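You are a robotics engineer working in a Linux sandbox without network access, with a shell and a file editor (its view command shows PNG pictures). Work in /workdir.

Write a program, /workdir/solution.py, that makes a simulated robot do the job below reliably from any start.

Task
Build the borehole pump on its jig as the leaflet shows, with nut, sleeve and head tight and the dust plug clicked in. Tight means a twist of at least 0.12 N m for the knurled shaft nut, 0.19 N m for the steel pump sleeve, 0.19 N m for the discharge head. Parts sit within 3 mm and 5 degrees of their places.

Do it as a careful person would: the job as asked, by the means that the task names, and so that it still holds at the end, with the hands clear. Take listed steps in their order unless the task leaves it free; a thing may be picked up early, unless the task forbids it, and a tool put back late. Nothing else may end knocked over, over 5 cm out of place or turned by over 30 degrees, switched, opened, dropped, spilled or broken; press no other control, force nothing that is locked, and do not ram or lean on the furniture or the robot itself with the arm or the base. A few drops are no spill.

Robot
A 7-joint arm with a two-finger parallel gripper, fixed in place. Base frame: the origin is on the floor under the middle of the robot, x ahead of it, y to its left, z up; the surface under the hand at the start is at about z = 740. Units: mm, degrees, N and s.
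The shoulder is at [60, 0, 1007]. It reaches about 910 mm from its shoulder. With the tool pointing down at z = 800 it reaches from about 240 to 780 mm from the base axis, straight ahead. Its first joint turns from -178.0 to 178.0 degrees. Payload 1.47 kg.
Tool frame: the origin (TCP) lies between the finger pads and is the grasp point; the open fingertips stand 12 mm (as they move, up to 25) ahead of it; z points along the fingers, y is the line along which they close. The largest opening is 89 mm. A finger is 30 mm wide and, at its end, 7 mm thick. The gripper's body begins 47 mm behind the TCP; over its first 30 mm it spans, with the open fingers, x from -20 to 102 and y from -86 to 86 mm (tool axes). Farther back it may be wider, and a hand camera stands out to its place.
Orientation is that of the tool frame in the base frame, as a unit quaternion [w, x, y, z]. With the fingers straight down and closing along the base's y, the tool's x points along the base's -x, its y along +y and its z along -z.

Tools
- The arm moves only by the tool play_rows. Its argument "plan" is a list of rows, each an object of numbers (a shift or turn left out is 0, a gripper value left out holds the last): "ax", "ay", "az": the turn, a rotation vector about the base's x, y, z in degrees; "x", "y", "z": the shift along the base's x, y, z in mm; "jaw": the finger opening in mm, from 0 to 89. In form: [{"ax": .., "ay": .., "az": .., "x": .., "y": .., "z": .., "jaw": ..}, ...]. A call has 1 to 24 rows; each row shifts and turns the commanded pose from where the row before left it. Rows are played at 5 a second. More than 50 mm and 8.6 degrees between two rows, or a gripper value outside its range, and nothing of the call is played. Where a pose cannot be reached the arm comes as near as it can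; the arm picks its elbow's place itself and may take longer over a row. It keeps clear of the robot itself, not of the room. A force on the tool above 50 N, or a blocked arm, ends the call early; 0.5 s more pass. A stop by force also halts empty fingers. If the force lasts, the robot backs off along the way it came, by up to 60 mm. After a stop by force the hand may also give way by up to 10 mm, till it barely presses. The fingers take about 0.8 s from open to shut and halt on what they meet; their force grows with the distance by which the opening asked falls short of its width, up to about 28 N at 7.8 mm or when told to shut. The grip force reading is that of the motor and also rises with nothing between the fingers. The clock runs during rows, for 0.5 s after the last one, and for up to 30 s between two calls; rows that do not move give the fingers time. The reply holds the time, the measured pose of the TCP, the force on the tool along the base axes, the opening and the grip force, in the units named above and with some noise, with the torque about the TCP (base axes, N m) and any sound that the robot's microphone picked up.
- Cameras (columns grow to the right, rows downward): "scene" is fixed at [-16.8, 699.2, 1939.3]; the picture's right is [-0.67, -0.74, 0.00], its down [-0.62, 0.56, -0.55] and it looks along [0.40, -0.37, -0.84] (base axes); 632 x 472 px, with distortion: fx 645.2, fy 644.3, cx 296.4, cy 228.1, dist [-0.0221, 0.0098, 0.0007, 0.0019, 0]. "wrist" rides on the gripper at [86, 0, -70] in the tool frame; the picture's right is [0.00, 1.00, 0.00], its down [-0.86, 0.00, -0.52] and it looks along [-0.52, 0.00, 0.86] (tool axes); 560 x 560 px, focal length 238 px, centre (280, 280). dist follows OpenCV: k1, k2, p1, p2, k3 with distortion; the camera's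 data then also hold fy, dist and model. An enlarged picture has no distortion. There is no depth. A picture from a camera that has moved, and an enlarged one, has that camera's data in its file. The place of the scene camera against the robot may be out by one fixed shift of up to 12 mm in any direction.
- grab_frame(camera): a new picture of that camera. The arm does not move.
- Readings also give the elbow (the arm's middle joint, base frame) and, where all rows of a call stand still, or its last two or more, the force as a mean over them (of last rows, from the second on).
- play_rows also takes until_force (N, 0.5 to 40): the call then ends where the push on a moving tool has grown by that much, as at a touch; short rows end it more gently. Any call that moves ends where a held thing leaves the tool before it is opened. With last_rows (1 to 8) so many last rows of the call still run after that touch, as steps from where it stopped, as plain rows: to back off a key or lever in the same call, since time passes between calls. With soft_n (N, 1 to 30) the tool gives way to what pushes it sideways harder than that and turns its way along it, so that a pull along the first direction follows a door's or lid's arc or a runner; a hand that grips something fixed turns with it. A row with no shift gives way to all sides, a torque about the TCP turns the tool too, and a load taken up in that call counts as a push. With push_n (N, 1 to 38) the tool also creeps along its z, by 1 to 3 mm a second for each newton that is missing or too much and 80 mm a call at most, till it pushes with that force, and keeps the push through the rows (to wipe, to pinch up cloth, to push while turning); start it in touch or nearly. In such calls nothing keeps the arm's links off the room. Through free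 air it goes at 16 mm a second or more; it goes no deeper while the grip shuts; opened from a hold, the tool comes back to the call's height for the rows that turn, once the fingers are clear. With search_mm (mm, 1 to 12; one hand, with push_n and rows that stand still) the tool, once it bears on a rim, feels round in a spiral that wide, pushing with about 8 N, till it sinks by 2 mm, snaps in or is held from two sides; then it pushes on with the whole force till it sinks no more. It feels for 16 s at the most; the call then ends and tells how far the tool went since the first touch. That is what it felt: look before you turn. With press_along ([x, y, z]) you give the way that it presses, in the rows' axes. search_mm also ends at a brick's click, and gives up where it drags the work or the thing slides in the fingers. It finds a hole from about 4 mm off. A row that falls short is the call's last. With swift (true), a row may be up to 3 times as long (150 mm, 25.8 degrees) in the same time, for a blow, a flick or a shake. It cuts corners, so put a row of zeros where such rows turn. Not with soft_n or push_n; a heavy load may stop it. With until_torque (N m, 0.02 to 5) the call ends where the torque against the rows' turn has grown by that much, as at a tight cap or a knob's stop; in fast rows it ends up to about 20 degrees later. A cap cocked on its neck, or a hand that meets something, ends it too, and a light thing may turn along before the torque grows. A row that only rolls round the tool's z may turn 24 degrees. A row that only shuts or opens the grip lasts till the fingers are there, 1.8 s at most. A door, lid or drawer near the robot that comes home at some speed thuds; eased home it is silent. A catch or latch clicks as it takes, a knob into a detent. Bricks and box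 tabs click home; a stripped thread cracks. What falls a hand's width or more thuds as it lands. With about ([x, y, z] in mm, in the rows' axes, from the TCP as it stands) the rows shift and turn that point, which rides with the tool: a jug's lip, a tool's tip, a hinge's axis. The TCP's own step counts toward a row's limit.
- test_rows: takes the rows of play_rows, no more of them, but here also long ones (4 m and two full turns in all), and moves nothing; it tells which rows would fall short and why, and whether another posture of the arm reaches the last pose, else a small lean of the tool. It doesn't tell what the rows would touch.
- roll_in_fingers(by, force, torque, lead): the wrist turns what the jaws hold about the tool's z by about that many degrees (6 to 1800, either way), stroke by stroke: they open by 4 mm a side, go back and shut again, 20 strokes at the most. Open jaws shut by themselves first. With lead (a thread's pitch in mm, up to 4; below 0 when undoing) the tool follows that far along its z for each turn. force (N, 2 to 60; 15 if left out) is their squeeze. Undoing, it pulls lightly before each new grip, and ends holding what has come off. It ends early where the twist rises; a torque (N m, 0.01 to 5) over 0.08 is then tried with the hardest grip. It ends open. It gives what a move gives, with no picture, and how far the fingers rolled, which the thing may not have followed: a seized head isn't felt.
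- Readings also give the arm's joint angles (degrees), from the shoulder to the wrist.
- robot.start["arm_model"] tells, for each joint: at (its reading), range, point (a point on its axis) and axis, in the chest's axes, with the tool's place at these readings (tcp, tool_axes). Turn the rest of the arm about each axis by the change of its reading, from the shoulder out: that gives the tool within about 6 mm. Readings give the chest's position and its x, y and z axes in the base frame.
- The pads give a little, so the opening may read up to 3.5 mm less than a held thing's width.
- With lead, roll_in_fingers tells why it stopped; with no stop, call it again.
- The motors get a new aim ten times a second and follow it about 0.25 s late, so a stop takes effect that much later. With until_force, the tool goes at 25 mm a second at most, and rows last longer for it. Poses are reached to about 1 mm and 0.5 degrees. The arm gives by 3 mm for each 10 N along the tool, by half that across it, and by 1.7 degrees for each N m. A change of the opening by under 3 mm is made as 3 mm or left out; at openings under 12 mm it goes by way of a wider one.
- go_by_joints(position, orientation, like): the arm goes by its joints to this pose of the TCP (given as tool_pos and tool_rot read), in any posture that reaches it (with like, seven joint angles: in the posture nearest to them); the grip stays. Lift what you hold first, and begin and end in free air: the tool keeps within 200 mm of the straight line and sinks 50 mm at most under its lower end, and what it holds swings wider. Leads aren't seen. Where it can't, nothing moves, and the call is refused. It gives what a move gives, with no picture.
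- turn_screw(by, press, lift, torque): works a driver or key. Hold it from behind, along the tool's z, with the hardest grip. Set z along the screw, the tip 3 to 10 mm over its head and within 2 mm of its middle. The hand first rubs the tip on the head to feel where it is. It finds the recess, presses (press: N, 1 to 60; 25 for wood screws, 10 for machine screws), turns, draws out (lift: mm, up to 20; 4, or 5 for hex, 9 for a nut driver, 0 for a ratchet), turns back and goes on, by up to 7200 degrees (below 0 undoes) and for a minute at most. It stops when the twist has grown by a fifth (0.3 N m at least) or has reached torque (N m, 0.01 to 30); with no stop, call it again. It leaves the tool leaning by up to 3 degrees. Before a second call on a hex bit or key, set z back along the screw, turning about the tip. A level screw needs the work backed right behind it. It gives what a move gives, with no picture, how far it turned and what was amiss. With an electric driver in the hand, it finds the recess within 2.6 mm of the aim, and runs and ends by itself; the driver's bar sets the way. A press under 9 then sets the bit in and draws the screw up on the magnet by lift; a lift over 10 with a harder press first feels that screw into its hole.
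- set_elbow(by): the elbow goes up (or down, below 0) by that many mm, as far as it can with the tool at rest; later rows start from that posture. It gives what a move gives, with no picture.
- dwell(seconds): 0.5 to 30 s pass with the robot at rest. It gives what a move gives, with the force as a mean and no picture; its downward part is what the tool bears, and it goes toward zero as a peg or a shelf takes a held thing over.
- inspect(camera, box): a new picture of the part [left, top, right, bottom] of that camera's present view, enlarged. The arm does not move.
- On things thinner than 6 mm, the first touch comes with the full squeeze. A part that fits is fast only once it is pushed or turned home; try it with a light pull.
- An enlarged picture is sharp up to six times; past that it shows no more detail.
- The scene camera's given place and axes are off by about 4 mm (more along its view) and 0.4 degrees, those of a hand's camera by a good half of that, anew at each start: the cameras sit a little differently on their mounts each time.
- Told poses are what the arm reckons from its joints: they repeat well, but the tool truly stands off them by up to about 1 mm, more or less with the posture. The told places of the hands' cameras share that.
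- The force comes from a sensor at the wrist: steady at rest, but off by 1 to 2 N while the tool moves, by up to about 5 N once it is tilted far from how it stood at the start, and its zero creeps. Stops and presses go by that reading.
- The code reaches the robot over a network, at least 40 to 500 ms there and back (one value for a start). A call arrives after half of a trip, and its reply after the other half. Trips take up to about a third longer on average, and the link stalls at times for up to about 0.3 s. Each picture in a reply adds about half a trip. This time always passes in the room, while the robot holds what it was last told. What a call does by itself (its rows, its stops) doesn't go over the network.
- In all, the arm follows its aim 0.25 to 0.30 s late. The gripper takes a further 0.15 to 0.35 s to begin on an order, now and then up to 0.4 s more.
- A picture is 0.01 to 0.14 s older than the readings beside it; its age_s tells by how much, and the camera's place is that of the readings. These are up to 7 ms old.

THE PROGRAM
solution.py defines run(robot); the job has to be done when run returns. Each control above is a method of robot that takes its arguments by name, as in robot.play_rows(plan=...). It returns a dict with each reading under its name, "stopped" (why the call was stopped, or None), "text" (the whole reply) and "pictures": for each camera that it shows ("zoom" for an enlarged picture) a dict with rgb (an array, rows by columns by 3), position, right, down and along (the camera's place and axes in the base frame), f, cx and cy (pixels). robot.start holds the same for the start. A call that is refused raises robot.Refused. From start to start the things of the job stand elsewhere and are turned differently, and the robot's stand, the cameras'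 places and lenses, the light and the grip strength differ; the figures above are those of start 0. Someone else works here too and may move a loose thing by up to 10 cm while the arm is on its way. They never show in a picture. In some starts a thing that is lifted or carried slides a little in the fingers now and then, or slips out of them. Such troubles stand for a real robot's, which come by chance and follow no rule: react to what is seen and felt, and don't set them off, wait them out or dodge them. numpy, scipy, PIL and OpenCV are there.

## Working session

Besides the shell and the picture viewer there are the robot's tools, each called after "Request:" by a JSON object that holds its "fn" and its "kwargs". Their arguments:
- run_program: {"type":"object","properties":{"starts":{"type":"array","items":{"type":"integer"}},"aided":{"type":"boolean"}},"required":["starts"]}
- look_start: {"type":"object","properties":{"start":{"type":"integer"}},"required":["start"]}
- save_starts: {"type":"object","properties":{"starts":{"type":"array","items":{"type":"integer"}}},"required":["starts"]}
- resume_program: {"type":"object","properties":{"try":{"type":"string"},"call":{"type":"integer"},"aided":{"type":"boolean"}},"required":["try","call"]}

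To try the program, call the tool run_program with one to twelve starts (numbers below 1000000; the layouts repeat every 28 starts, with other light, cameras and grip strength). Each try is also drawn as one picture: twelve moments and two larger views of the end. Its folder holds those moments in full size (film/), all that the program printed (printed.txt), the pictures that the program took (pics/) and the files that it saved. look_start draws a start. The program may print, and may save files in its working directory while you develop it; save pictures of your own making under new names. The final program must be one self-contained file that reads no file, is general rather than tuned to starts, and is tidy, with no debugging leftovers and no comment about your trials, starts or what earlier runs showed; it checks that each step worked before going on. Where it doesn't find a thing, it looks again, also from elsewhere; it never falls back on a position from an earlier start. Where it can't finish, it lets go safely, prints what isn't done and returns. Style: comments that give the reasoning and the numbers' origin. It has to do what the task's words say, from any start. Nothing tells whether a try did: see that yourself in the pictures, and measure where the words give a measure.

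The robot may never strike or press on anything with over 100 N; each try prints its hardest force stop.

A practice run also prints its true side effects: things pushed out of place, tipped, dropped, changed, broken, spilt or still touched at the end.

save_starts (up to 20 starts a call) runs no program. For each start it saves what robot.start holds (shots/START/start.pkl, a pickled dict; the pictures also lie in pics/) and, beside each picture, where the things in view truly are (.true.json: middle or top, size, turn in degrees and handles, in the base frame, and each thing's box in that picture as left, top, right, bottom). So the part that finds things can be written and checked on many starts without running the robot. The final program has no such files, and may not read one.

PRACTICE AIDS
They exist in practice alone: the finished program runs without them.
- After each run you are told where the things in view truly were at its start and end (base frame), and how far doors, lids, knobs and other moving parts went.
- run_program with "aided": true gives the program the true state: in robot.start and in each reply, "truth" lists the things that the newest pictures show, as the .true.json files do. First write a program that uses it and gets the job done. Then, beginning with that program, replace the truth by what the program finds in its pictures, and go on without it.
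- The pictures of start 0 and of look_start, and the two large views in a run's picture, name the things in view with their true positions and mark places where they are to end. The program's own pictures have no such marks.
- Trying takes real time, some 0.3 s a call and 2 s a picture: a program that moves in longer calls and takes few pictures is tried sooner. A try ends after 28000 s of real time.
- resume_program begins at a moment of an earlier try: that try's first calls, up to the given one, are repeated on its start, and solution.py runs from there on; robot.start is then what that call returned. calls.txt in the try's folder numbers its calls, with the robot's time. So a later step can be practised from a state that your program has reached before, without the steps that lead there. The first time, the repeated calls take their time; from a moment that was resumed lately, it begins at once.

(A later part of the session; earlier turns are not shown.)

```bash
cd /workdir/dev; cat m8_pick.py
```

```text
    # Planning grips

    def place_for(self, height):
        """The pose on the pump's axis at this height over the table."""
        return Pose(vec(*self.scene.jig.p[:2], TABLE + height), self.scene.jig.R)

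    def lift_from(self, part):
        """How far a part has to rise from a pose to be free of the pump, or of its neighbours."""
        if self.scene.on_pump(part.p):
            return max(self.scene.pump_top() + ENTRY - part.p[2], 30)
        return HOVER

    def work_costs(self, tools, part, opening, without):
        """What it costs to take or leave a part with the tool at each of these poses."""
        blocks = blocks_of(self.scene, without, self.scene.on_pump(part.p))
        return rate(self.arm, tools, opening, blocks, self.lift_from(part))

    def place_costs(self, grip, targets, without=None):
        """The cost of leaving the part at each target, and the hand's twist there."""
        tools = [grip.tool_for(target) for target in targets]
        return (self.work_costs(tools, targets[0], grip.width + RELEASE, without),
                np.array([carry_terms(tool)[0] for tool in tools]))

    def held_costs(self, targets):
        """The cost of leaving the held part at each target. A real grip is never quite the
        planned one, and lowering stops at a touch, so 3 mm of height are forgiven."""
        return with_twist(*self.place_costs(self.held, [target.shifted(3 * UP) for target in targets]),
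                          self.hand.pose)

    def best_grip(self, thing, grips, targets):
        """The cheapest grip that also serves to leave the thing at a target: (cost, grip)."""
        if not grips or not targets:
            return np.inf, None
        cost = self.work_costs([grip.tool for grip in grips], thing.pose, grips[0].width + APPROACH, thing)
        later = {}
        for i in np.flatnonzero(np.isfinite(cost)):
            if grips[i].style not in later:
                later[grips[i].style] = self.place_costs(grips[i], targets, thing)
            cost[i] += with_twist(*later[grips[i].style], grips[i].tool).min()
        return cost.min(), grips[cost.argmin()]

    def stations(self, without=None):
        """Bare places within easy reach, well apart, those with the most room first."""
        places = np.array([vec(*SHOULDER[:2], TABLE) + radius * level(azimuth)
                           for radius in range(380, 621, 30) for azimuth in range(-55, 56, 4)])
        room = np.min([block.distance(places) for block in blocks_of(self.scene, without)], axis=0)
        bare = cv2.erode(self.scene.bare.astype(np.uint8), np.ones((17, 17), np.uint8))
        room *= bare[tuple(np.round((places[:, :2] - GRID_ORIGIN) / GRID).astype(int).T)]
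        # The forearm needs room beside the pump as well; beyond that, a short way is best.
        merit = np.minimum(room, 130) - np.abs(apart(places, self.scene.jig.p) - 250) / 10 \
            - apart(places, without.middle if without else self.hand.pose.p) / 20
        chosen = []
        for i in np.argsort(-merit):
            if room[i] > 50 and all(apart(places[i], other) > 90 for other in chosen):
                chosen.append(places[i])
        return chosen[:6]

    # Taking hold and letting go

    def close_up(self, kind, pose):
        return self.hand.look(pose.apply(centre_of(kind)), size_of(kind) + 12)

    def lose(self, thing):
        self.scene.forget(thing)
        self.missing = thing

    def sight(self, thing, grip, span):
        """Look at a thing from where the hand is, and move a grip on it to where it is now."""
        view = self.close_up(thing.kind, grip.part)
        pose, score = fit_part(view, thing.kind, [grip.part], table_freedoms(thing), span,
                               self.scene.hiders())
        dbg(view, thing.kind, pose, 'sight', score, pose.p - grip.part.p)  # DBG
        if score < SEEN:
            self.lose(thing)
            raise Trouble(f"the {thing.kind} is not where it was")
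        swivel = 0 if thing.flat else heading_of(pose.axis) - heading_of(grip.part.axis)
        motion = Pose(pose.p, turn(swivel * UP)) * Pose(-grip.part.p)
        thing.pose = pose if thing.lean < 45 else pose.spun_like(motion * grip.part)
        return replace(grip, part=thing.pose, tool=motion * grip.tool)

    def pick(self, thing, grip):
        """Take a thing and lift it. It is looked at twice on the way, as it may have been moved."""
        above = self.lift_from(thing.pose) * UP
        print('  pick', thing.kind, thing.pose.p, round(thing.lean), grip.style, carry_terms(grip.tool).round())  # DBG
        self.travel(grip.tool.shifted(above))
        self.hand.set_jaws(grip.width + APPROACH)
        grip = self.sight(thing, grip, 8)
        self.move(grip.tool.shifted(above))
        self.move(grip.tool, stride=5, until_force=5)
        grip = self.sight(thing, grip, 4)
        if np.linalg.norm(grip.tool.p - self.hand.aim.p) > 1:
            self.move(grip.tool)
        self.hand.set_jaws(0)
        if abs(self.hand.opening - grip.width) > WIDTH_ERROR:
            self.hand.set_jaws(grip.width + APPROACH)
            self.lose(thing)
            raise Trouble(f"the jaws did not close on the {thing.kind}")
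        # The jaws centre the part between them.
        closing = self.hand.pose.R[:, 1]
        self.held = replace(grip, tool=self.hand.pose,
                            part=grip.part.shifted(closing * (closing @ (self.hand.pose.p - thing.middle))))
        self.scene.forget(thing)
        self.lift()

    def lift(self):
        """Raise the held part straight up, off the pump or to the height for carrying."""
        part = self.held_pose()
        if self.scene.on_pump(part.p):
            self.move(self.hand.aim.shifted(self.lift_from(part) * UP), stride=5, until_force=15)
        else:
            underside = self.hand.pose.apply(self.load_points())[:, 2].min()
            self.move(self.hand.aim.shifted(max(TABLE + CARRY - underside, 1) * UP), stride=15)

    def measure_held(self):
        """Find the part in the fingers: it can slide along the pads and pivot between them."""
        kind, tool, pose = self.held.kind, self.hand.pose, self.held_pose()
        view = self.close_up(kind, pose)
        x, y, z = tool.R.T
        freedoms = freedoms_of(shifts=[2 * x, 0.7 * y, 2 * z], turns=[2 * y, 0.3 * x, 0.3 * z])
        others = self.scene.hiders()
        fitted, score = fit_part(view, kind, [pose], freedoms, 4, others)
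        pads = tool.apply(vec(0, 0, 15))
        moved = [Pose(pads - sag * UP, turn(pitch * y)) * pose.shifted(-pads)
                 for sag in (-3, 0, 3, 6, 9) for pitch in (-12, -6, 0, 6, 12)]
        far, far_score = fit_part(view, kind, moved, freedoms, 9, others)
        if far_score > score + 0.04:
            fitted, score = far, far_score
        dbg(view, kind, fitted, 'held', score, far_score, fitted.p - pose.p, rotvec(fitted.R @ pose.R.T))  # DBG
        if score > SEEN:
            # The spin only matters on the shaft; on the table the jaws are to stay level.
            self.held = replace(self.held, tool=tool,
                                part=fitted if self.scene.on_pump(pose.p) else fitted.spun_like(pose))
        return score > SEEN

    def hover(self, targets, lift):
        """Carry the part over the best of the targets; returns that target, or None."""
        cost = self.held_costs(targets)
        if np.isfinite(cost).any():
            self.carry(self.held.tool_for(targets[cost.argmin()].shifted(lift * UP)))
            return targets[cost.argmin()]
        return None

    def lower(self, target, beyond):
        """Lower the part onto a target until it bears; returns how far above that it stands.
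        A stop comes a quarter of a second late, so the last millimetres are crept."""
        above = self.held_pose().p[2] - target.p[2]
        tool = self.held.tool_for(target)
        self.move(tool.shifted(above * UP))
        if above < 9 or not self.hand.move(tool.shifted(7 * UP), stride=5, until_force=5):
            self.check_grip()
            self.hand.move(tool.shifted(-beyond * UP), stride=1.5, until_force=5)
        self.check_grip()
        print('  lower', self.held_pose().p - target.p, self.hand.force)  # DBG
        return self.held_pose().p[2] - target.p[2]

    def release(self, rise):
        width, self.held = self.held.width, None
        self.hand.set_jaws(width + RELEASE)
        if rise:
            self.move(self.hand.aim.shifted(rise * UP), stride=15)

    def set_down(self, targets):
        """Leave the held part on the table at one of the targets; returns it as a thing, or
        None if this grip can't."""
        target = self.hover(targets, 25)
        if target is None:
            return None
        self.measure_held()
        if self.lower(target, beyond=15) > 12:
            self.lift()
            self.scene.things.append(Thing("unknown", Pose(target.p), size=(60, 60)))
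            raise Trouble("something is in the way on the table")
        thing = Thing(self.held.kind, target, CERTAIN)
        self.scene.things.append(thing)
        self.release(HOVER)
        return thing

    def put_aside(self):
        """Put the held part on a bare place, upright if the grip allows, else as it hangs."""
        kind, axes = self.held.kind, self.held_pose().R
        for upright, station in itertools.product((True, False), self.stations()):
            if upright:
                thing = self.set_down(spun(Pose(station)))
            else:
                middle = station + (axis_height(kind, lean_of(axes[:, 2]), HEIGHT[kind] / 2) + 5) * UP
                hanging = Pose(-axes @ centre_of(kind), axes)
                thing = self.let_topple([pose * hanging for pose in spun(Pose(middle), 15)])
            if thing:
                return thing
        raise Trouble(f"there is no room to put the {kind} down")

    def let_topple(self, targets):
        """Set the held part down where it may not stay, so that it has to be looked at again."""
        thing = self.set_down(targets)
        if thing:
            self.lose(thing)
        return thing

    # Getting a part into the right grip

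    def transfer(self, thing, grips, targets_at, leave):
        """Move a thing to a bare place, if it can be; `targets_at` gives its possible poses there."""
        for station in self.stations(thing) if grips else ():
            targets = targets_at(station)
            cost, grip = self.best_grip(thing, grips, targets)
            if np.isfinite(cost):
                self.pick(thing, grip)
                left = leave(targets)
                if left is None:
                    raise Trouble(f"the {thing.kind} can't be put down with this grip")
                return left
        return None

    def stand_up(self, thing, grips):
        return self.transfer(thing, grips, lambda station: spun(Pose(station)), self.set_down)

    def turn_over(self, thing):
        """Turn a fallen part towards upright. The hand tilts through 97 degrees, so a part that
        lies on its back takes two goes, resting on its rim in between."""
        for gap, lean in itertools.product((0, 7), righting_leans(thing)):
            def targets_at(station):
                return [resting(thing.kind, station, heading, lean).shifted(gap * UP)
                        for heading in range(0, 360, 15)]
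            if self.transfer(thing, grips_on_rim(thing, lean, gap), targets_at, self.let_topple):
                return True
        return False

    def lay_sleeve_down(self, thing):
        """Lay the sleeve where the hand can take it again from either end."""
        def targets_at(station):
            poses = [resting("sleeve", station, heading, 90) for heading in range(0, 360, 15)]
            cost = self.work_costs([pose * tool_across(0, 70) for pose in poses], Pose(station),
                                   GRIPS["sleeve"][0] + APPROACH, thing)
            both = cost + np.roll(cost, len(poses) // 2)
            return [pose for pose, c in zip(poses, both) if np.isfinite(c) and c < both.min() + 2]

        top = thing.pose.axis
        laid = self.transfer(thing, grips_across(thing, True), targets_at, self.set_down)
        if laid and top @ thing.pose.axis < 0:
            laid.pose = flipped("sleeve", laid.pose)
        return laid

    def rearrange(self, thing):
        """One move that brings a thing nearer to standing free and upright, if there is one."""
        if thing.kind != "sleeve":
            return self.stand_up(thing, grips_on_top(thing, ALL_TILTS)) or self.turn_over(thing)
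        if thing.lean < 30:
            grips = grips_on_top(thing, TILTS)
        else:
            grips = [] if thing.flat else grips_across(thing, thing.score < CERTAIN)
        return self.stand_up(thing, grips) or self.lay_sleeve_down(thing)

    def make_room(self, thing):
        """Move one of a thing's neighbours out of the hand's way, if that can be done."""
        neighbours = [other for other in self.scene.things if other is not thing
                      and other.kind != "unknown" and apart(other.middle, thing.middle) < 170]
        return any(self.rearrange(other)
                   for other in sorted(neighbours, key=lambda other: apart(other.middle, thing.middle)))

    def locate(self, kind, worth):
        """The part of a kind that is best to take. It and its neighbours are looked at afresh."""
        for _ in range(5):
            if self.missing:
                missing, self.missing = self.missing, None
                self.search(missing)
            if not self.scene.of_kind(kind):
                self.search(Thing(kind, self.scene.jig))
            old = min(self.scene.of_kind(kind), key=worth)
            if not self.scene.on_pump(old.middle):
                self.scene.update(self.look_down(old.middle))
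            for thing in self.scene.of_kind(kind):
                if apart(thing.middle, old.middle) < 30:
                    return thing
            self.missing = old
        raise Trouble(f"the {kind} keeps moving")

    def fetch(self, step):
        """Take a part in a grip that fits it to the pump, by way of a bare place if need be.
        Takes nothing if the part turns out to be home already."""
        def direct(thing):
            if thing.kind == "sleeve" and thing.lean > 30:
                return np.inf, None
            # Threads are turned about the tool's axis, so they need an upright hand.
            return self.best_grip(thing, grips_on_top(thing, (0,) if step.lead else TILTS),
                                  spun(self.place_for(step.bearing)))

        def worth(thing):
            # One on the pump is in the way. Near ones get harder to take as the pump grows.
            if self.scene.on_pump(thing.middle):
                return -1
            return min(direct(thing)[0], 50) / 10 + apart(thing.middle, self.scene.jig.p) / 100 \
                + 10 * sum(apart(thing.middle, place) < 20 for place in stuck)

        stuck = []
        for _ in range(10):
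            thing = self.locate(step.kind, worth)
            if self.is_home(step, thing.pose):
                self.scene.forget(thing)
                return
            cost, grip = direct(thing)
            if np.isfinite(cost):
                self.pick(thing, grip)
                return
            if not (self.rearrange(thing) or self.make_room(thing)):
                stuck.append(thing.middle)
        raise Trouble(f"the {step.kind} is out of reach")

    # Fitting a part to the pump

    def is_home(self, step, pose):
        """Whether a part at this pose needs nothing more. Only turning shows a thread to be tight."""
        return (step.touch is None or self.clicked) and apart(pose.p, self.scene.jig.p) < 3 \
            and abs(pose.p[2] - TABLE - step.foot) < HOME_ERROR and lean_of(pose.axis) < 4

    def insert(self, step):
        """Bring the held part down to where it first bears. If it lands on a rim, it is
        measured again and tried a little to each side."""
        targets = spun(self.place_for(step.bearing), 60 if step.kind == "impeller" else 10)
        target = self.hover(targets, self.scene.pump_top() + ENTRY - targets[0].p[2])
        for shift, spin in PROBES if target else ():
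            if not self.measure_held() or np.isinf(self.held_costs([target])[0]):
                break
            above = self.lower(Pose(target.p + shift, target.R @ turn([0, 0, spin])), beyond=4)
            if above < HOME_ERROR:
                return above
            self.move(self.hand.aim.shifted(6 * UP))
        self.lift()
        self.put_aside()
        raise Trouble(f"the {step.kind} does not go on")

    def roll(self, step, by):
        """Turn the part in the fingers; returns how far, and whether it ended tight. 1.6 times
        the task's twist is asked for, to cover the wrist sensor's drift. Weak fingers may slip
        short of that; the reply then tells what they reached."""
        reply = self.hand.read(self.robot.roll_in_fingers(
            by=by, force=20, lead=math.copysign(step.lead, by), torque=step.torque * (1.6 if by > 0 else 5)))
        self.hand.aim = self.hand.pose
        print('  roll', reply["fingers rolled"], self.hand.pose.p, self.hand.opening, reply["stopped"])  # DBG
        stop = reply["stopped"] or ""
        if self.hand.opening < GRIPS[step.kind][0] - WIDTH_ERROR:
            self.missing = Thing(step.kind, self.place_for(step.touch))
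            self.hand.set_jaws(GRIPS[step.kind][0] + APPROACH)
            raise Trouble(f"the fingers came off the {step.kind}")
        reached = re.search(r"about (\d+\.\d+) N m", stop)
        tight = "torque asked for" in stop or (reached is not None and float(reached[1]) > 1.15 * step.torque)
        return abs(reply["fingers rolled"]), tight

    def screw(self, step):
        """Turn the held part until it is tight. One that jams in the first half of its thread
        is cocked; one that still spins after half as many turns again has not caught. Either
        is undone and taken off."""
        thread = 360 * (step.touch - step.foot) / step.lead
        grip, start, self.held = self.held, self.hand.aim, None
        total, tight = 0, False
        while not tight and total < 1.5 * thread + 360:
            rolled, tight = self.roll(step, min(1.5 * thread + 450 - total, 1800))
            total += max(rolled, 90)
        if tight and total > thread / 2 and not FORCE_UNDO.pop(step.kind, 0):
            return
        if not tight:
            self.hand.move(start)
        back = 360 + (total if tight else 0)
        while back > 90:
            back -= max(self.roll(step, -min(back, 1800))[0], 90)
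        self.hand.set_jaws(0)
        self.held = replace(grip, tool=self.hand.pose, part=self.hand.pose * grip.in_hand)
        raise Trouble(f"the {step.kind} did not run down its thread")

    def press_plug(self, step):
        """Push the plug home with the closed fingertips, no harder than it takes to snap."""
        tips = self.place_for(step.touch + HEIGHT["plug"] + finger_tip(0)).p
        tool = Pose(tips, hand_axes(azimuth_of(tips), 0))
        self.travel(tool.shifted(15 * UP))
        self.hand.set_jaws(0)
        self.hand.move(tool.shifted(-4 * UP), stride=1.5, until_force=3)
        for push in (24, 34):
            if not self.clicked:
                self.hand.play([self.hand.aim] * 16, push_n=push)
                self.hand.aim = self.hand.pose
                self.clicked = any(sound in str(self.hand.reply.get("heard")) for sound in ("snap", "click"))
        self.move(self.hand.aim.shifted(40 * UP))
        self.hand.set_jaws(60)

    def seen_home(self, step):
        """Whether a picture from just above shows the part in its place."""
        home = self.place_for(step.foot)
        view = self.close_up(step.kind, home)
        freedoms = freedoms_of(shifts=np.diag([1.5, 1.5, 2]), turns=np.eye(3)[:2] * 2)
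        pose, score = fit_part(view, step.kind, [home, home.shifted(4 * UP)], freedoms, 3,
                               self.scene.hiders())
        dbg(view, step.kind, pose, 'placed', score, pose.p - home.p, lean_of(pose.axis))  # DBG
        return score > SEEN and self.is_home(step, pose)

    def fit(self, step):
        """One attempt at one step of the leaflet."""
        if self.held and self.held.kind != step.kind:
            self.put_aside()
        if self.held is None:
            self.fetch(step)
            if self.held is None:
                return
        if self.insert(step) < -HOME_ERROR and step.lead and step.kind in SYMMETRIC:
            # The ends look alike, but only one takes the thread; the other slides on past it.
            self.lift()
            thing = self.put_aside()
            thing.pose = flipped(step.kind, thing.pose)
            raise Trouble(f"the {step.kind} was upside down")
        if step.lead:
            self.screw(step)
            home = True
        else:
            self.missing = Thing(step.kind, self.held_pose())       # until it is seen to be home
            self.release(15 if step.foot < 100 else 30)
            if step.kind == "plug":
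                self.press_plug(step)
            home = self.seen_home(step)
        self.hand.move(self.hand.aim.shifted(self.lift_from(self.hand.aim) * UP), stride=20)
        if not home:
            raise Trouble(f"the {step.kind} is not seen to be home")
        self.missing = None

    def back_off(self):
        """After a trouble, get the hand up and out of whatever it was at."""
        if self.held:
            self.lift()
        else:
            self.hand.move(self.hand.aim.shifted(self.lift_from(self.hand.aim) * UP), stride=15)

    def persist(self, action, *arguments):
        """Try an action again after each trouble; the last trouble is passed on."""
        for attempt in range(ATTEMPTS):
            try:
                if attempt:
                    self.back_off()
                return action(*arguments)
            except Trouble as trouble:
                print('TROUBLE', self.robot.n, trouble)  # DBG
                if attempt == ATTEMPTS - 1:
                    raise

    def build(self):
        for action in (self.find_jig, self.calibrate, self.survey):
            self.persist(action)
        print(collections.Counter(t.kind for t in self.scene.things))  # DBG
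        self.carry_on()

    def carry_on(self, last=99):
        for step in STEPS[len(self.scene.fitted):last]:
            save(self, len(self.scene.fitted))  # DBG
            self.persist(self.fit, step)
            self.scene.fitted.append((step.kind, self.place_for(step.foot)))


def run(robot):
    guarded(lambda: Builder(Counting(robot)).build())
```

Request:
{"fn": "resume_program", "kwargs": {"try": "036_start33", "call": 754}}

```text
start 33: the program ran to its end; ended at 2893 s after 1248 calls; force stops 0; side effects: none; picture: runs/037_start33/film.png
truly, at the start (base frame, mm): suction screen middle [488.0, -201.0, 749.0], turned 157.0 degrees; stage bowl middle [769.0, 284.0, 749.0], turned -17.0 degrees; stage impeller middle [682.0, -16.0, 752.0], turned -4.0 degrees; stage diffuser middle [767.0, -154.0, 747.0], turned -111.0 degrees; stage bowl middle [565.0, 201.0, 749.0], turned -11.0 degrees; stage impeller middle [422.0, 59.0, 752.0], turned -10.0 degrees; stage diffuser middle [643.0, 95.0, 747.0], turned -21.0 degrees; stage bowl middle [352.0, 229.0, 749.0], turned 129.0 degrees; stage impeller middle [444.0, 149.0, 752.0], turned -122.0 degrees; stage diffuser middle [683.0, 302.0, 747.0], turned -115.0 degrees; stage bowl middle [529.0, 321.0, 749.0], turned -152.0 degrees; stage impeller middle [509.0, 413.0, 752.0], turned 147.0 degrees; stage diffuser middle [691.0, 511.0, 747.0], turned -34.0 degrees; valve seat middle [735.0, -347.0, 755.0], turned -149.0 degrees; valve poppet middle [668.0, -232.0, 752.0], turned -66.0 degrees; knurled shaft nut middle [601.0, -115.0, 746.0], turned 153.0 degrees
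truly, at the end (base frame, mm): suction screen middle [595.0, -1.0, 763.0], turned -147.0 degrees; stage bowl middle [595.0, 1.0, 856.0], turned -39.0 degrees; stage impeller middle [595.0, 0.0, 792.0], turned -30.0 degrees; stage diffuser middle [595.0, 0.0, 819.0], turned -113.0 degrees; stage bowl middle [377.0, -184.0, 749.0], turned -51.0 degrees; stage impeller middle [595.0, 0.0, 817.0], turned -29.0 degrees; stage diffuser middle [704.0, -45.0, 747.0], turned -113.0 degrees; stage bowl middle [595.0, 1.0, 831.0], turned 101.0 degrees; stage diffuser middle [595.0, 0.0, 844.0], turned -141.0 degrees; stage bowl middle [594.0, 2.0, 796.0], turned 173.0 degrees; stage diffuser middle [595.0, 1.0, 869.0], turned -34.0 degrees; valve poppet middle [668.0, -232.0, 752.0], turned -66.0 degrees; steel pump sleeve middle [328.0, -318.0, 770.0], turned 26.0 degrees; discharge head middle [474.0, -305.0, 759.0], turned 10.0 degrees; red dust plug middle [516.0, -28.0, 748.0], turned 25.0 degrees
FAILED Trouble('a seat is not to be found')
```

```bash
cd /workdir/dev; cat rs.sh ra.sh rb.sh; ls ../runs | tail -2
```

```text
#!/bin/bash
# summary of the logs of run number $1
for d in /workdir/runs/$(printf %03d $1)_*; do echo "== $(basename $d) $(grep CK $d/log.txt | tail -1) $(grep -E '^(DONE|FAILED)' $d/log.txt | cut -c1-6) high=$(grep -c 'HIGH CARRY' $d/log.txt)"; grep -E "TROUBLE|!!" $d/log.txt | grep -vE "torque asked|snap" | cut -c1-${2:-130} | head -${3:-12}; grep Counter $d/log.txt | grep unknown;  grep -A99 FAILED $d/log.txt | tail -3 | cut -c1-150; done
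#!/bin/bash
# accident summary: $1 = folder, $2 = first line pattern
grep -E "ACCID|TROUBLE|examine|pick|^CK|^DONE|^FAILED|HIGH|!!|roll" $1/log.txt | grep -v "accident$" | grep -v "torque asked" | awk '/examine/{k=$0; sub(/^ *#[0-9]+/,"",k); if(k==l) next; l=k} {print}' | sed -E 's/\[ *-?[0-9.]+ +-?[0-9.]+ +-?[0-9.]+ *\]( \[\()/\1/; s/\(([0-9.]+), ([0-9]+)\)/\1@\2/g; s/np.float64//g; s/(\.[0-9])[0-9]/\1/3g; s/ +/ /g; s/(([0-9.]+@[0-9]+, ){2}[0-9.]+@[0-9]+)[^]]*/\1/' | awk '/pick/{sub(/\[[^]]*\]$/,"")} /^CK/{next} {print}' | cut -c1-${2:-110}
#!/bin/bash
/workdir/dev/ra.sh $1 | grep -v examine | sed -E 's/pick ([a-z]+) \[[^]]*\]/\1/; s/ACCIDENT/\nA/; s/\(0, /(/; s/ +;/;/g' | grep -v '!!' | tr '\n' ';' | sed 's/;A/\nA/g; s/;;*/;/g; s/ ;/;/g' | cut -c1-${2:-400}; echo
036_start33
037_start33
```

```bash
cd /workdir; dev/ra.sh runs/037_start33 130 | head -90
```

```text
 pick nut [ 601.61 -115.81 740. ] 0 (62,) 
 #4 nut examine [0.68@0, 0.68@0, 0.6@0] [409.1 177.6 738.8]
ACCIDENT nut side 0
ACCIDENT nut flipped 0
 pick nut [409.16 177.68 740. ] 0 (0,) 
TROUBLE 65 the nut was upside down
 pick nut [404.4 160.59 752. ] 180 (180, 56, -9, (0.0)) 
 #14 nut examine [0.61@90, 0.61@90, 0.2@26] [413.5 154.8 749.7]
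 pick nut [413.56 154.85 750.9 ] 90 (180, 56, -9, (12.0)) 
 #20 nut examine [0.7@0, 0.7@0, 0.7@0] [405.25 160.3 738.8]
 pick nut [405.23 160.37 740. ] 0 (0,) 
 roll 1090.0 [595.1 0.4 916.6] 32.9 None
 roll 880.0 [595.6 0.4 914.2] 32.9 None
 pick seat [ 735.79 -347.74 740. ] 0 (62,) 
 #29 seat examine [0.56@90, 0.55@90, 0.2@125] [ 425.7 -170.7 765.5]
 #32 seat examine [0.4@179, 0.34@2, 0.34@2] [ 377.6 -184.7 761.8]
ACCIDENT seat side 90
 pick seat [ 425.74 -170.7 767. ] 90 (0, 35, 0, (12.25)) 
 #38 seat examine [0.47@179, 0.47@179, 0.4@179] [410.0 166.3 766.8]
ACCIDENT seat flipped 180
 pick seat [409.75 166.55 769. ] 180 (180, 56, -9, (12.2)) 
 #44 seat examine [0.5@89, 0.33@90, 0.17@137] [419.7 154.8 765.8]
 pick seat [419.78 154.85 767. ] 90 (58,) 
TROUBLE 305 the seat is not seen to be home
 #51 seat examine [0.57@0, 0.57@0, 0.5@0] [596.0 -0.8 874.3 ]
 #54 seat examine [0.25@87, 0.22@122, 0.1@34] [595.1 -62.8 762.9]
 #57 seat examine [0.17@125, 0.15@97, 0.1@97] [616.5 72.4 763.6]
 #60 seat examine [0.21@158, 0.21@12, 0.2@157] [570.1 36.0 773.3]
TROUBLE 426 a seat is not to be found
 #63 seat examine [0.58@0, 0.58@0, 0.5@0] [596.1 -0.9 874.4]
 #66 seat examine [0.25@86, 0.21@123, 0.1@22] [595.2 -62.8 763.3 ]
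 #69 seat examine [0.15@96, 0.12@97, 0.1@11] [618.4 63.2 786.6]
 #72 seat examine [0.22@44, 0.2@44, 0.2@143] [578.7 31.4 745.2]
TROUBLE 548 a seat is not to be found
 #75 seat examine [0.57@0, 0.57@0, 0.5@0] [596.0 -0.6 874.2 ]
 #78 seat examine [0.24@87, 0.21@122, 0.1@33] [594.9 -62.8 763.0]
 #81 seat examine [0.21@44, 0.21@30, 0.2@152] [578.7 31.5 745.2 ]
TROUBLE 654 a seat is not to be found
 #84 seat examine [0.57@0, 0.57@0, 0.5@0] [596.0 -1.0 874.3]
 #87 seat examine [0.25@87, 0.21@123, 0.1@33] [595.0 -62.9 763.3]
 #90 seat examine [0.18@116, 0.16@116, 0.1@63] [619.0 55.1 785.8]
 #93 seat examine [0.2@28, 0.19@148, 0.19@24] [574.4 44.8 744.5]
TROUBLE 774 a seat is not to be found
 #96 seat examine [0.57@0, 0.57@0, 0.5@0] [595.9 -1.0 874.4]
 #99 seat examine [0.24@87, 0.2@93, 0.19@33] [610.9 -63.0 762.1]
 #102 seat examine [0.17@114, 0.16@125, 0.1@116] [618.8 55.8 786.1]
 #105 seat examine [0.2@29, 0.2@145, 0.2@144] [579.0 34.8 741.4]
TROUBLE 894 a seat is not to be found
 #108 seat examine [0.52@0, 0.52@0, 0.5@0] [596.0 -0.8 874.3]
 #111 seat examine [0.24@87, 0.19@33, 0.1@154] [611.0 -63.0 762.4]
 #114 seat examine [0.18@116, 0.17@124, 0.1@124] [619.4 54.5 784.3]
 #117 seat examine [0.2@30, 0.2@22, 0.19@144] [579.5 35.9 742.0]
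TROUBLE 1014 a seat is not to be found
 #120 seat examine [0.54@0, 0.54@0, 0.5@0] [596.2 -0.9 874.4]
 #123 seat examine [0.21@123, 0.19@91, 0.1@4] [599.6 -70.5 764.6]
 #126 seat examine [0.17@114, 0.16@125, 0.1@115] [619.3 55.8 785.8]
 #129 seat examine [0.2@29, 0.19@155, 0.19@23] [578.9 35.8 740.5]
TROUBLE 1134 a seat is not to be found
 #132 seat examine [0.57@0, 0.57@0, 0.5@0] [596.0 -0.7 874.2]
 #135 seat examine [0.25@87, 0.21@123, 0.1@29] [594.8 -62.9 762.9]
 #138 seat examine [0.2@20, 0.19@153, 0.19@30] [572.2 43.1 746.4]
TROUBLE 1240 a seat is not to be found
FAILED Traceback (most recent call last):
```

View /workdir/runs/037_start33/film.png

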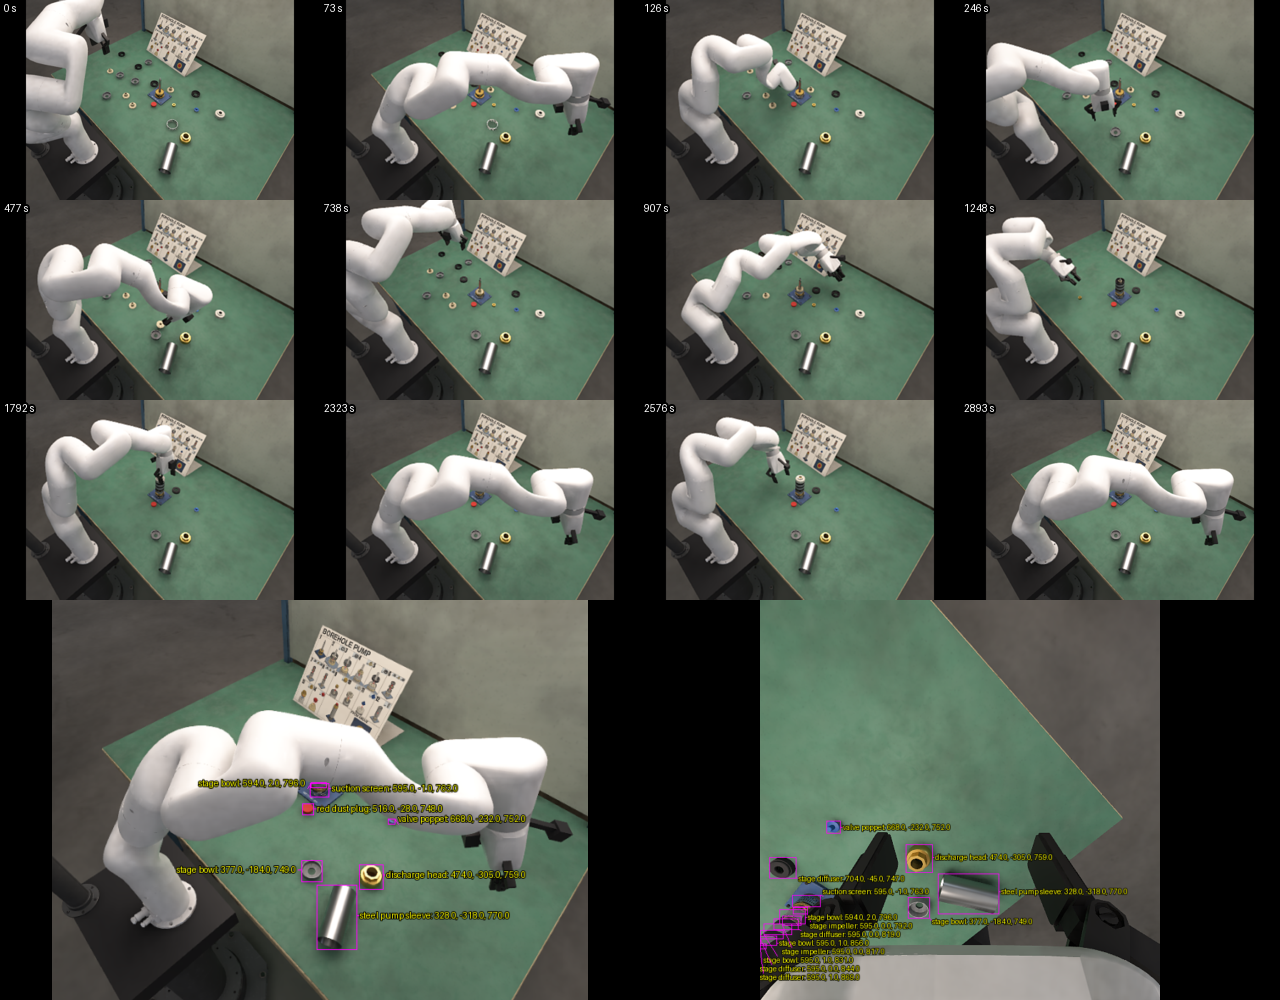

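```bash
cd /workdir; grep -E "ACCID|TROUBLE|pick|^CK|placed|lower" runs/036_start33/log.txt | cut -c1-120 | sed -E 's/ +/ /g; s/np.float64//g' | awk '/CK 6/{exit} {print}' | head -90
```

```text
CK 0 call 65 t 74.6
 pick screen [ 489.08 -202.26 740. ] 0 (62,) [-126. 0. -62.]
 lower [ 0.25 -0.21 1.31] [-0.1 -0.1 0.3]
 #4 screen placed 0.68 [0.45 0.19 0.66] 0.7
CK 1 call 89 t 116.7
 pick bowl [566.05 200.81 740. ] 0 (62,) [ 49. 0. -62.]
 lower [-0.1 -0.31 -0.46] [ 0. -0.3 0.1]
ACCIDENT bowl side 90
 pick bowl [ 399.46 -150.93 767. ] 90 (0, 35, 0, (11.5)) [ 39. -0. -35.]
TROUBLE 141 the bowl slipped out of the fingers
 pick bowl [ 334.03 -144.53 767. ] 90 (62,) [24. 0. 28.]
TROUBLE 187 the bowl is not where it was
 pick bowl [ 356.02 -145.41 767. ] 90 (0, -14, -4.5, (11.5)) [-153. 0. 14.]
 lower [ 0.9 0.63 -0.06] [-0.4 -0.6 0.7]
 pick bowl [ 414.31 -143.7 740. ] 0 (58,) [-96. 0. -58.]
 lower [-0.22 0.26 0.38] [-0.1 -0.5 -0.1]
 #32 bowl placed 0.54 [0.26 0.38 0.53] 1.31
CK 2 call 266 t 383.7
 pick impeller [683.27 -15.93 740. ] 0 (62,) [ 93. 0. -62.]
 lower [ 0.45 0.25 -0.38] [-0.2 -0.3 0.2]
ACCIDENT impeller side 90
 pick impeller [ 425.32 -167.26 762. ] 90 (0, 28, 0, (3.75)) [ 55. 0. -28.]
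 lower [-0.1 -0.24 -8.91] [-0.2 -0.3 -0.3]
ACCIDENT impeller flipped 180
 pick impeller [ 437.99 -157.43 765. ] 180 (180, 21, 0, (3.75)) [ 84. 0. -21.]
 lower [ 0.05 0.62 -1.01] [ 0.2 -0.5 0.1]
 pick impeller [ 446.87 -158.38 762.08] 127 (0, -35, -9, (0.0)) [-132. 0. 35.]
 lower [-0.04 0.32 -0.13] [-0.1 -0.4 -0.4]
 pick impeller [ 438.53 -161.85 740. ] 0 (62,) [-91. 0. -62.]
 lower [ 0.1 -0.17 1.34] [-0.1 -0.6 0.4]
 #60 impeller placed 0.51 [-0.12 0.04 0.68] 0.27
CK 3 call 421 t 634.6
 pick diffuser [644.08 94.96 740. ] 0 (62,) [-80. 0. -62.]
 lower [ 0.15 -0.04 -0.35] [0.2 0. 0.1]
ACCIDENT diffuser side 90
 pick diffuser [620.18 178.46 767. ] 90 (0, 42, 0, (9.0)) [-78. 0. -42.]
 lower [ 0.08 0.04 -8.9 ] [ 0.3 -0.1 0. ]
ACCIDENT diffuser flipped 180
 pick diffuser [621.24 177.56 754. ] 180 (0, -21, 9, (4.0)) [-93. 0. 21.]
 lower [-0.16 0.06 -0.83] [ 0.3 -0.5 0.7]
 pick diffuser [610.98 210.96 740. ] 0 (53,) [103. 0. -53.]
 lower [0.06 0.2 0.17] [ 0.4 -0.2 0.1]
 #82 diffuser placed 0.62 [0.25 0.45 0.15] 1.25
CK 4 call 552 t 840.0
 pick bowl [529.73 320.71 740. ] 0 (58,) [ 87. 0. -58.]
 lower [ 0.09 -0.27 0.11] [ 0.8 -0.2 0.5]
 #86 bowl placed 0.56 [-0.07 -0.65 0.16] 0.96
CK 5 call 575 t 881.2
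 pick impeller [422.61 58.26 740. ] 0 (62,) [103. 0. -62.]
 lower [-0.27 0.07 0.81] [0.8 0.2 0.8]
 #90 impeller placed 0.49 [0.25 0.18 0.28] 0.65
```

```bash
cd /workdir; ls runs/036_start33 | grep -vE "^d[0-9]|^ck_" ; grep -E "placed" runs/036_start33/log.txt | cut -c1-70 | sed -E 's/ +/ /g' | tail -11 | tr '\n' ';'; echo; for c in 141 266 552 753; do grep -E "^ *$c[ :.]" runs/036_start33/calls.txt | cut -c1-100;  grep -E "^ *$c[ :.]" runs/037_start33/calls.txt | cut -c1-100; done; grep -n "HEIGHT *=" -A3 dev/m1_base.py | head; grep -n "OUTLINE = " -A22 dev/m1_base.py | cut -c1-170
```

```text
calls.txt
film
film.png
log.txt
pics
printed.txt
solution.py
 #60 impeller placed 0.51 [-0.12 0.04 0.68] 0.27; #82 diffuser placed 0.62 [0.25 0.45 0.15] 1.25; #86 bowl placed 0.56 [-0.07 -0.65 0.16] 0.96; #90 impeller placed 0.49 [0.25 0.18 0.28] 0.65; #94 diffuser placed 0.63 [-0.13 -0.06 0.19] 0.89; #98 bowl placed 0.53 [0.11 1.32 0.23] 0.85; #102 impeller placed 0.53 [0.12 0.28 0.1 ] 0.47; #106 diffuser placed 0.54 [ 0.32 -0.21 -0.42] 0.47; #110 bowl placed 0.58 [-0.09 0.41 -0.13] 0.29; #114 impeller placed 0.59 [ 0.78 -0.18 -0.07] 0.1; #118 diffuser placed 0.58 [ 0.01 -0.64 -0.53] 0.29;
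141 193.7 s play_rows
141 192.7 s play_rows
266 383.7 s play_rows
266 375.1 s play_rows
552 840.0 s play_rows
552 823.7 s play_rows
753 1161.8 s inspect
753 1143.4 s inspect
137:HEIGHT = {kind: max(z for _, z in outline) for kind, outline in OUTLINE.items()}
138-
139-
140-SYMMETRIC = ("screen", "nut", "sleeve")     # these look alike from both ends
111:OUTLINE = {
112-    "screen": [(28, 0), (30, 0), (30, 18), (28, 18)],
113-    "bowl": [(10.5, 0), *SPIGOT, (27, 19), (25, 19), (25, 5), (10.5, 5)],
114-    "impeller": [(0, 0), (22, 0), (22, 7.5), (13, 7.5), (13, 2), (9.4, 2), (9.4, 24.2),
115-                 (8.7, 25), (0, 25)],
116-    "diffuser": [(10.5, 0), *SPIGOT, (27, 14), (25, 14), (25, 4), (10.5, 4)],
117-    "nut": [(4.25, 0), (10.9, 0), (10.9, 12), (4.25, 12)],
118-    "seat": [(13, 0), *SPIGOT, (27, 20.5), (25.7, 22.2), (16.1, 22.2), (16.1, 29), (10, 29),
119-             (8.9, 28), (8.9, 22), (13, 22)],
120-    "poppet": [(0, 0), (7.3, 0), (8.4, 1.2), (8.4, 7.7), (14, 7.7), (14, 11), (6, 11),
121-               (6, 23), (5, 24), (0, 24)],
122-    "sleeve": [(28, 0), (30, 0), (30, 134), (28, 134)],
123-    "head": [(21, 0), (26.3, 0), (27.5, 1), (27.5, 3.5), (30, 3.5), (30, 18.5),
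124-             (27.3, 22.3), (21.5, 22.3), (21.5, 38.4), (14.1, 38.4), (14.1, 22), (21, 22)],
125-    "plug": [(10, 0), (12.5, 0), (13.8, 1.5), (13.8, 6.7), (17, 6.7), (17, 15.3), (16, 16.3),
126-             (0, 16.3), (0, 6), (10, 6)],
127-    # The jig's brass body with its shaft, from the table up.
128-    "jig": [(0, 8), (30.1, 8), (30.1, 12), (22, 12), (22, 31), (27, 31), (27, 42), (25, 42),
129-            (25, 38.5), (6, 38.5), (6, 141.4), (4, 144), (4, 155.6), (3.1, 157), (0, 157)],
130-}
131-# Corners of an outline that are not round on the real part, and so give no circle to fit.
132-NOT_ROUND = {"head": [(21.5, 22.3), (21.5, 38.4)], "impeller": [(13, 2), (9.4, 2)],
133-             "jig": [(22, 12), (22, 31), (6, 38.5)]}
```

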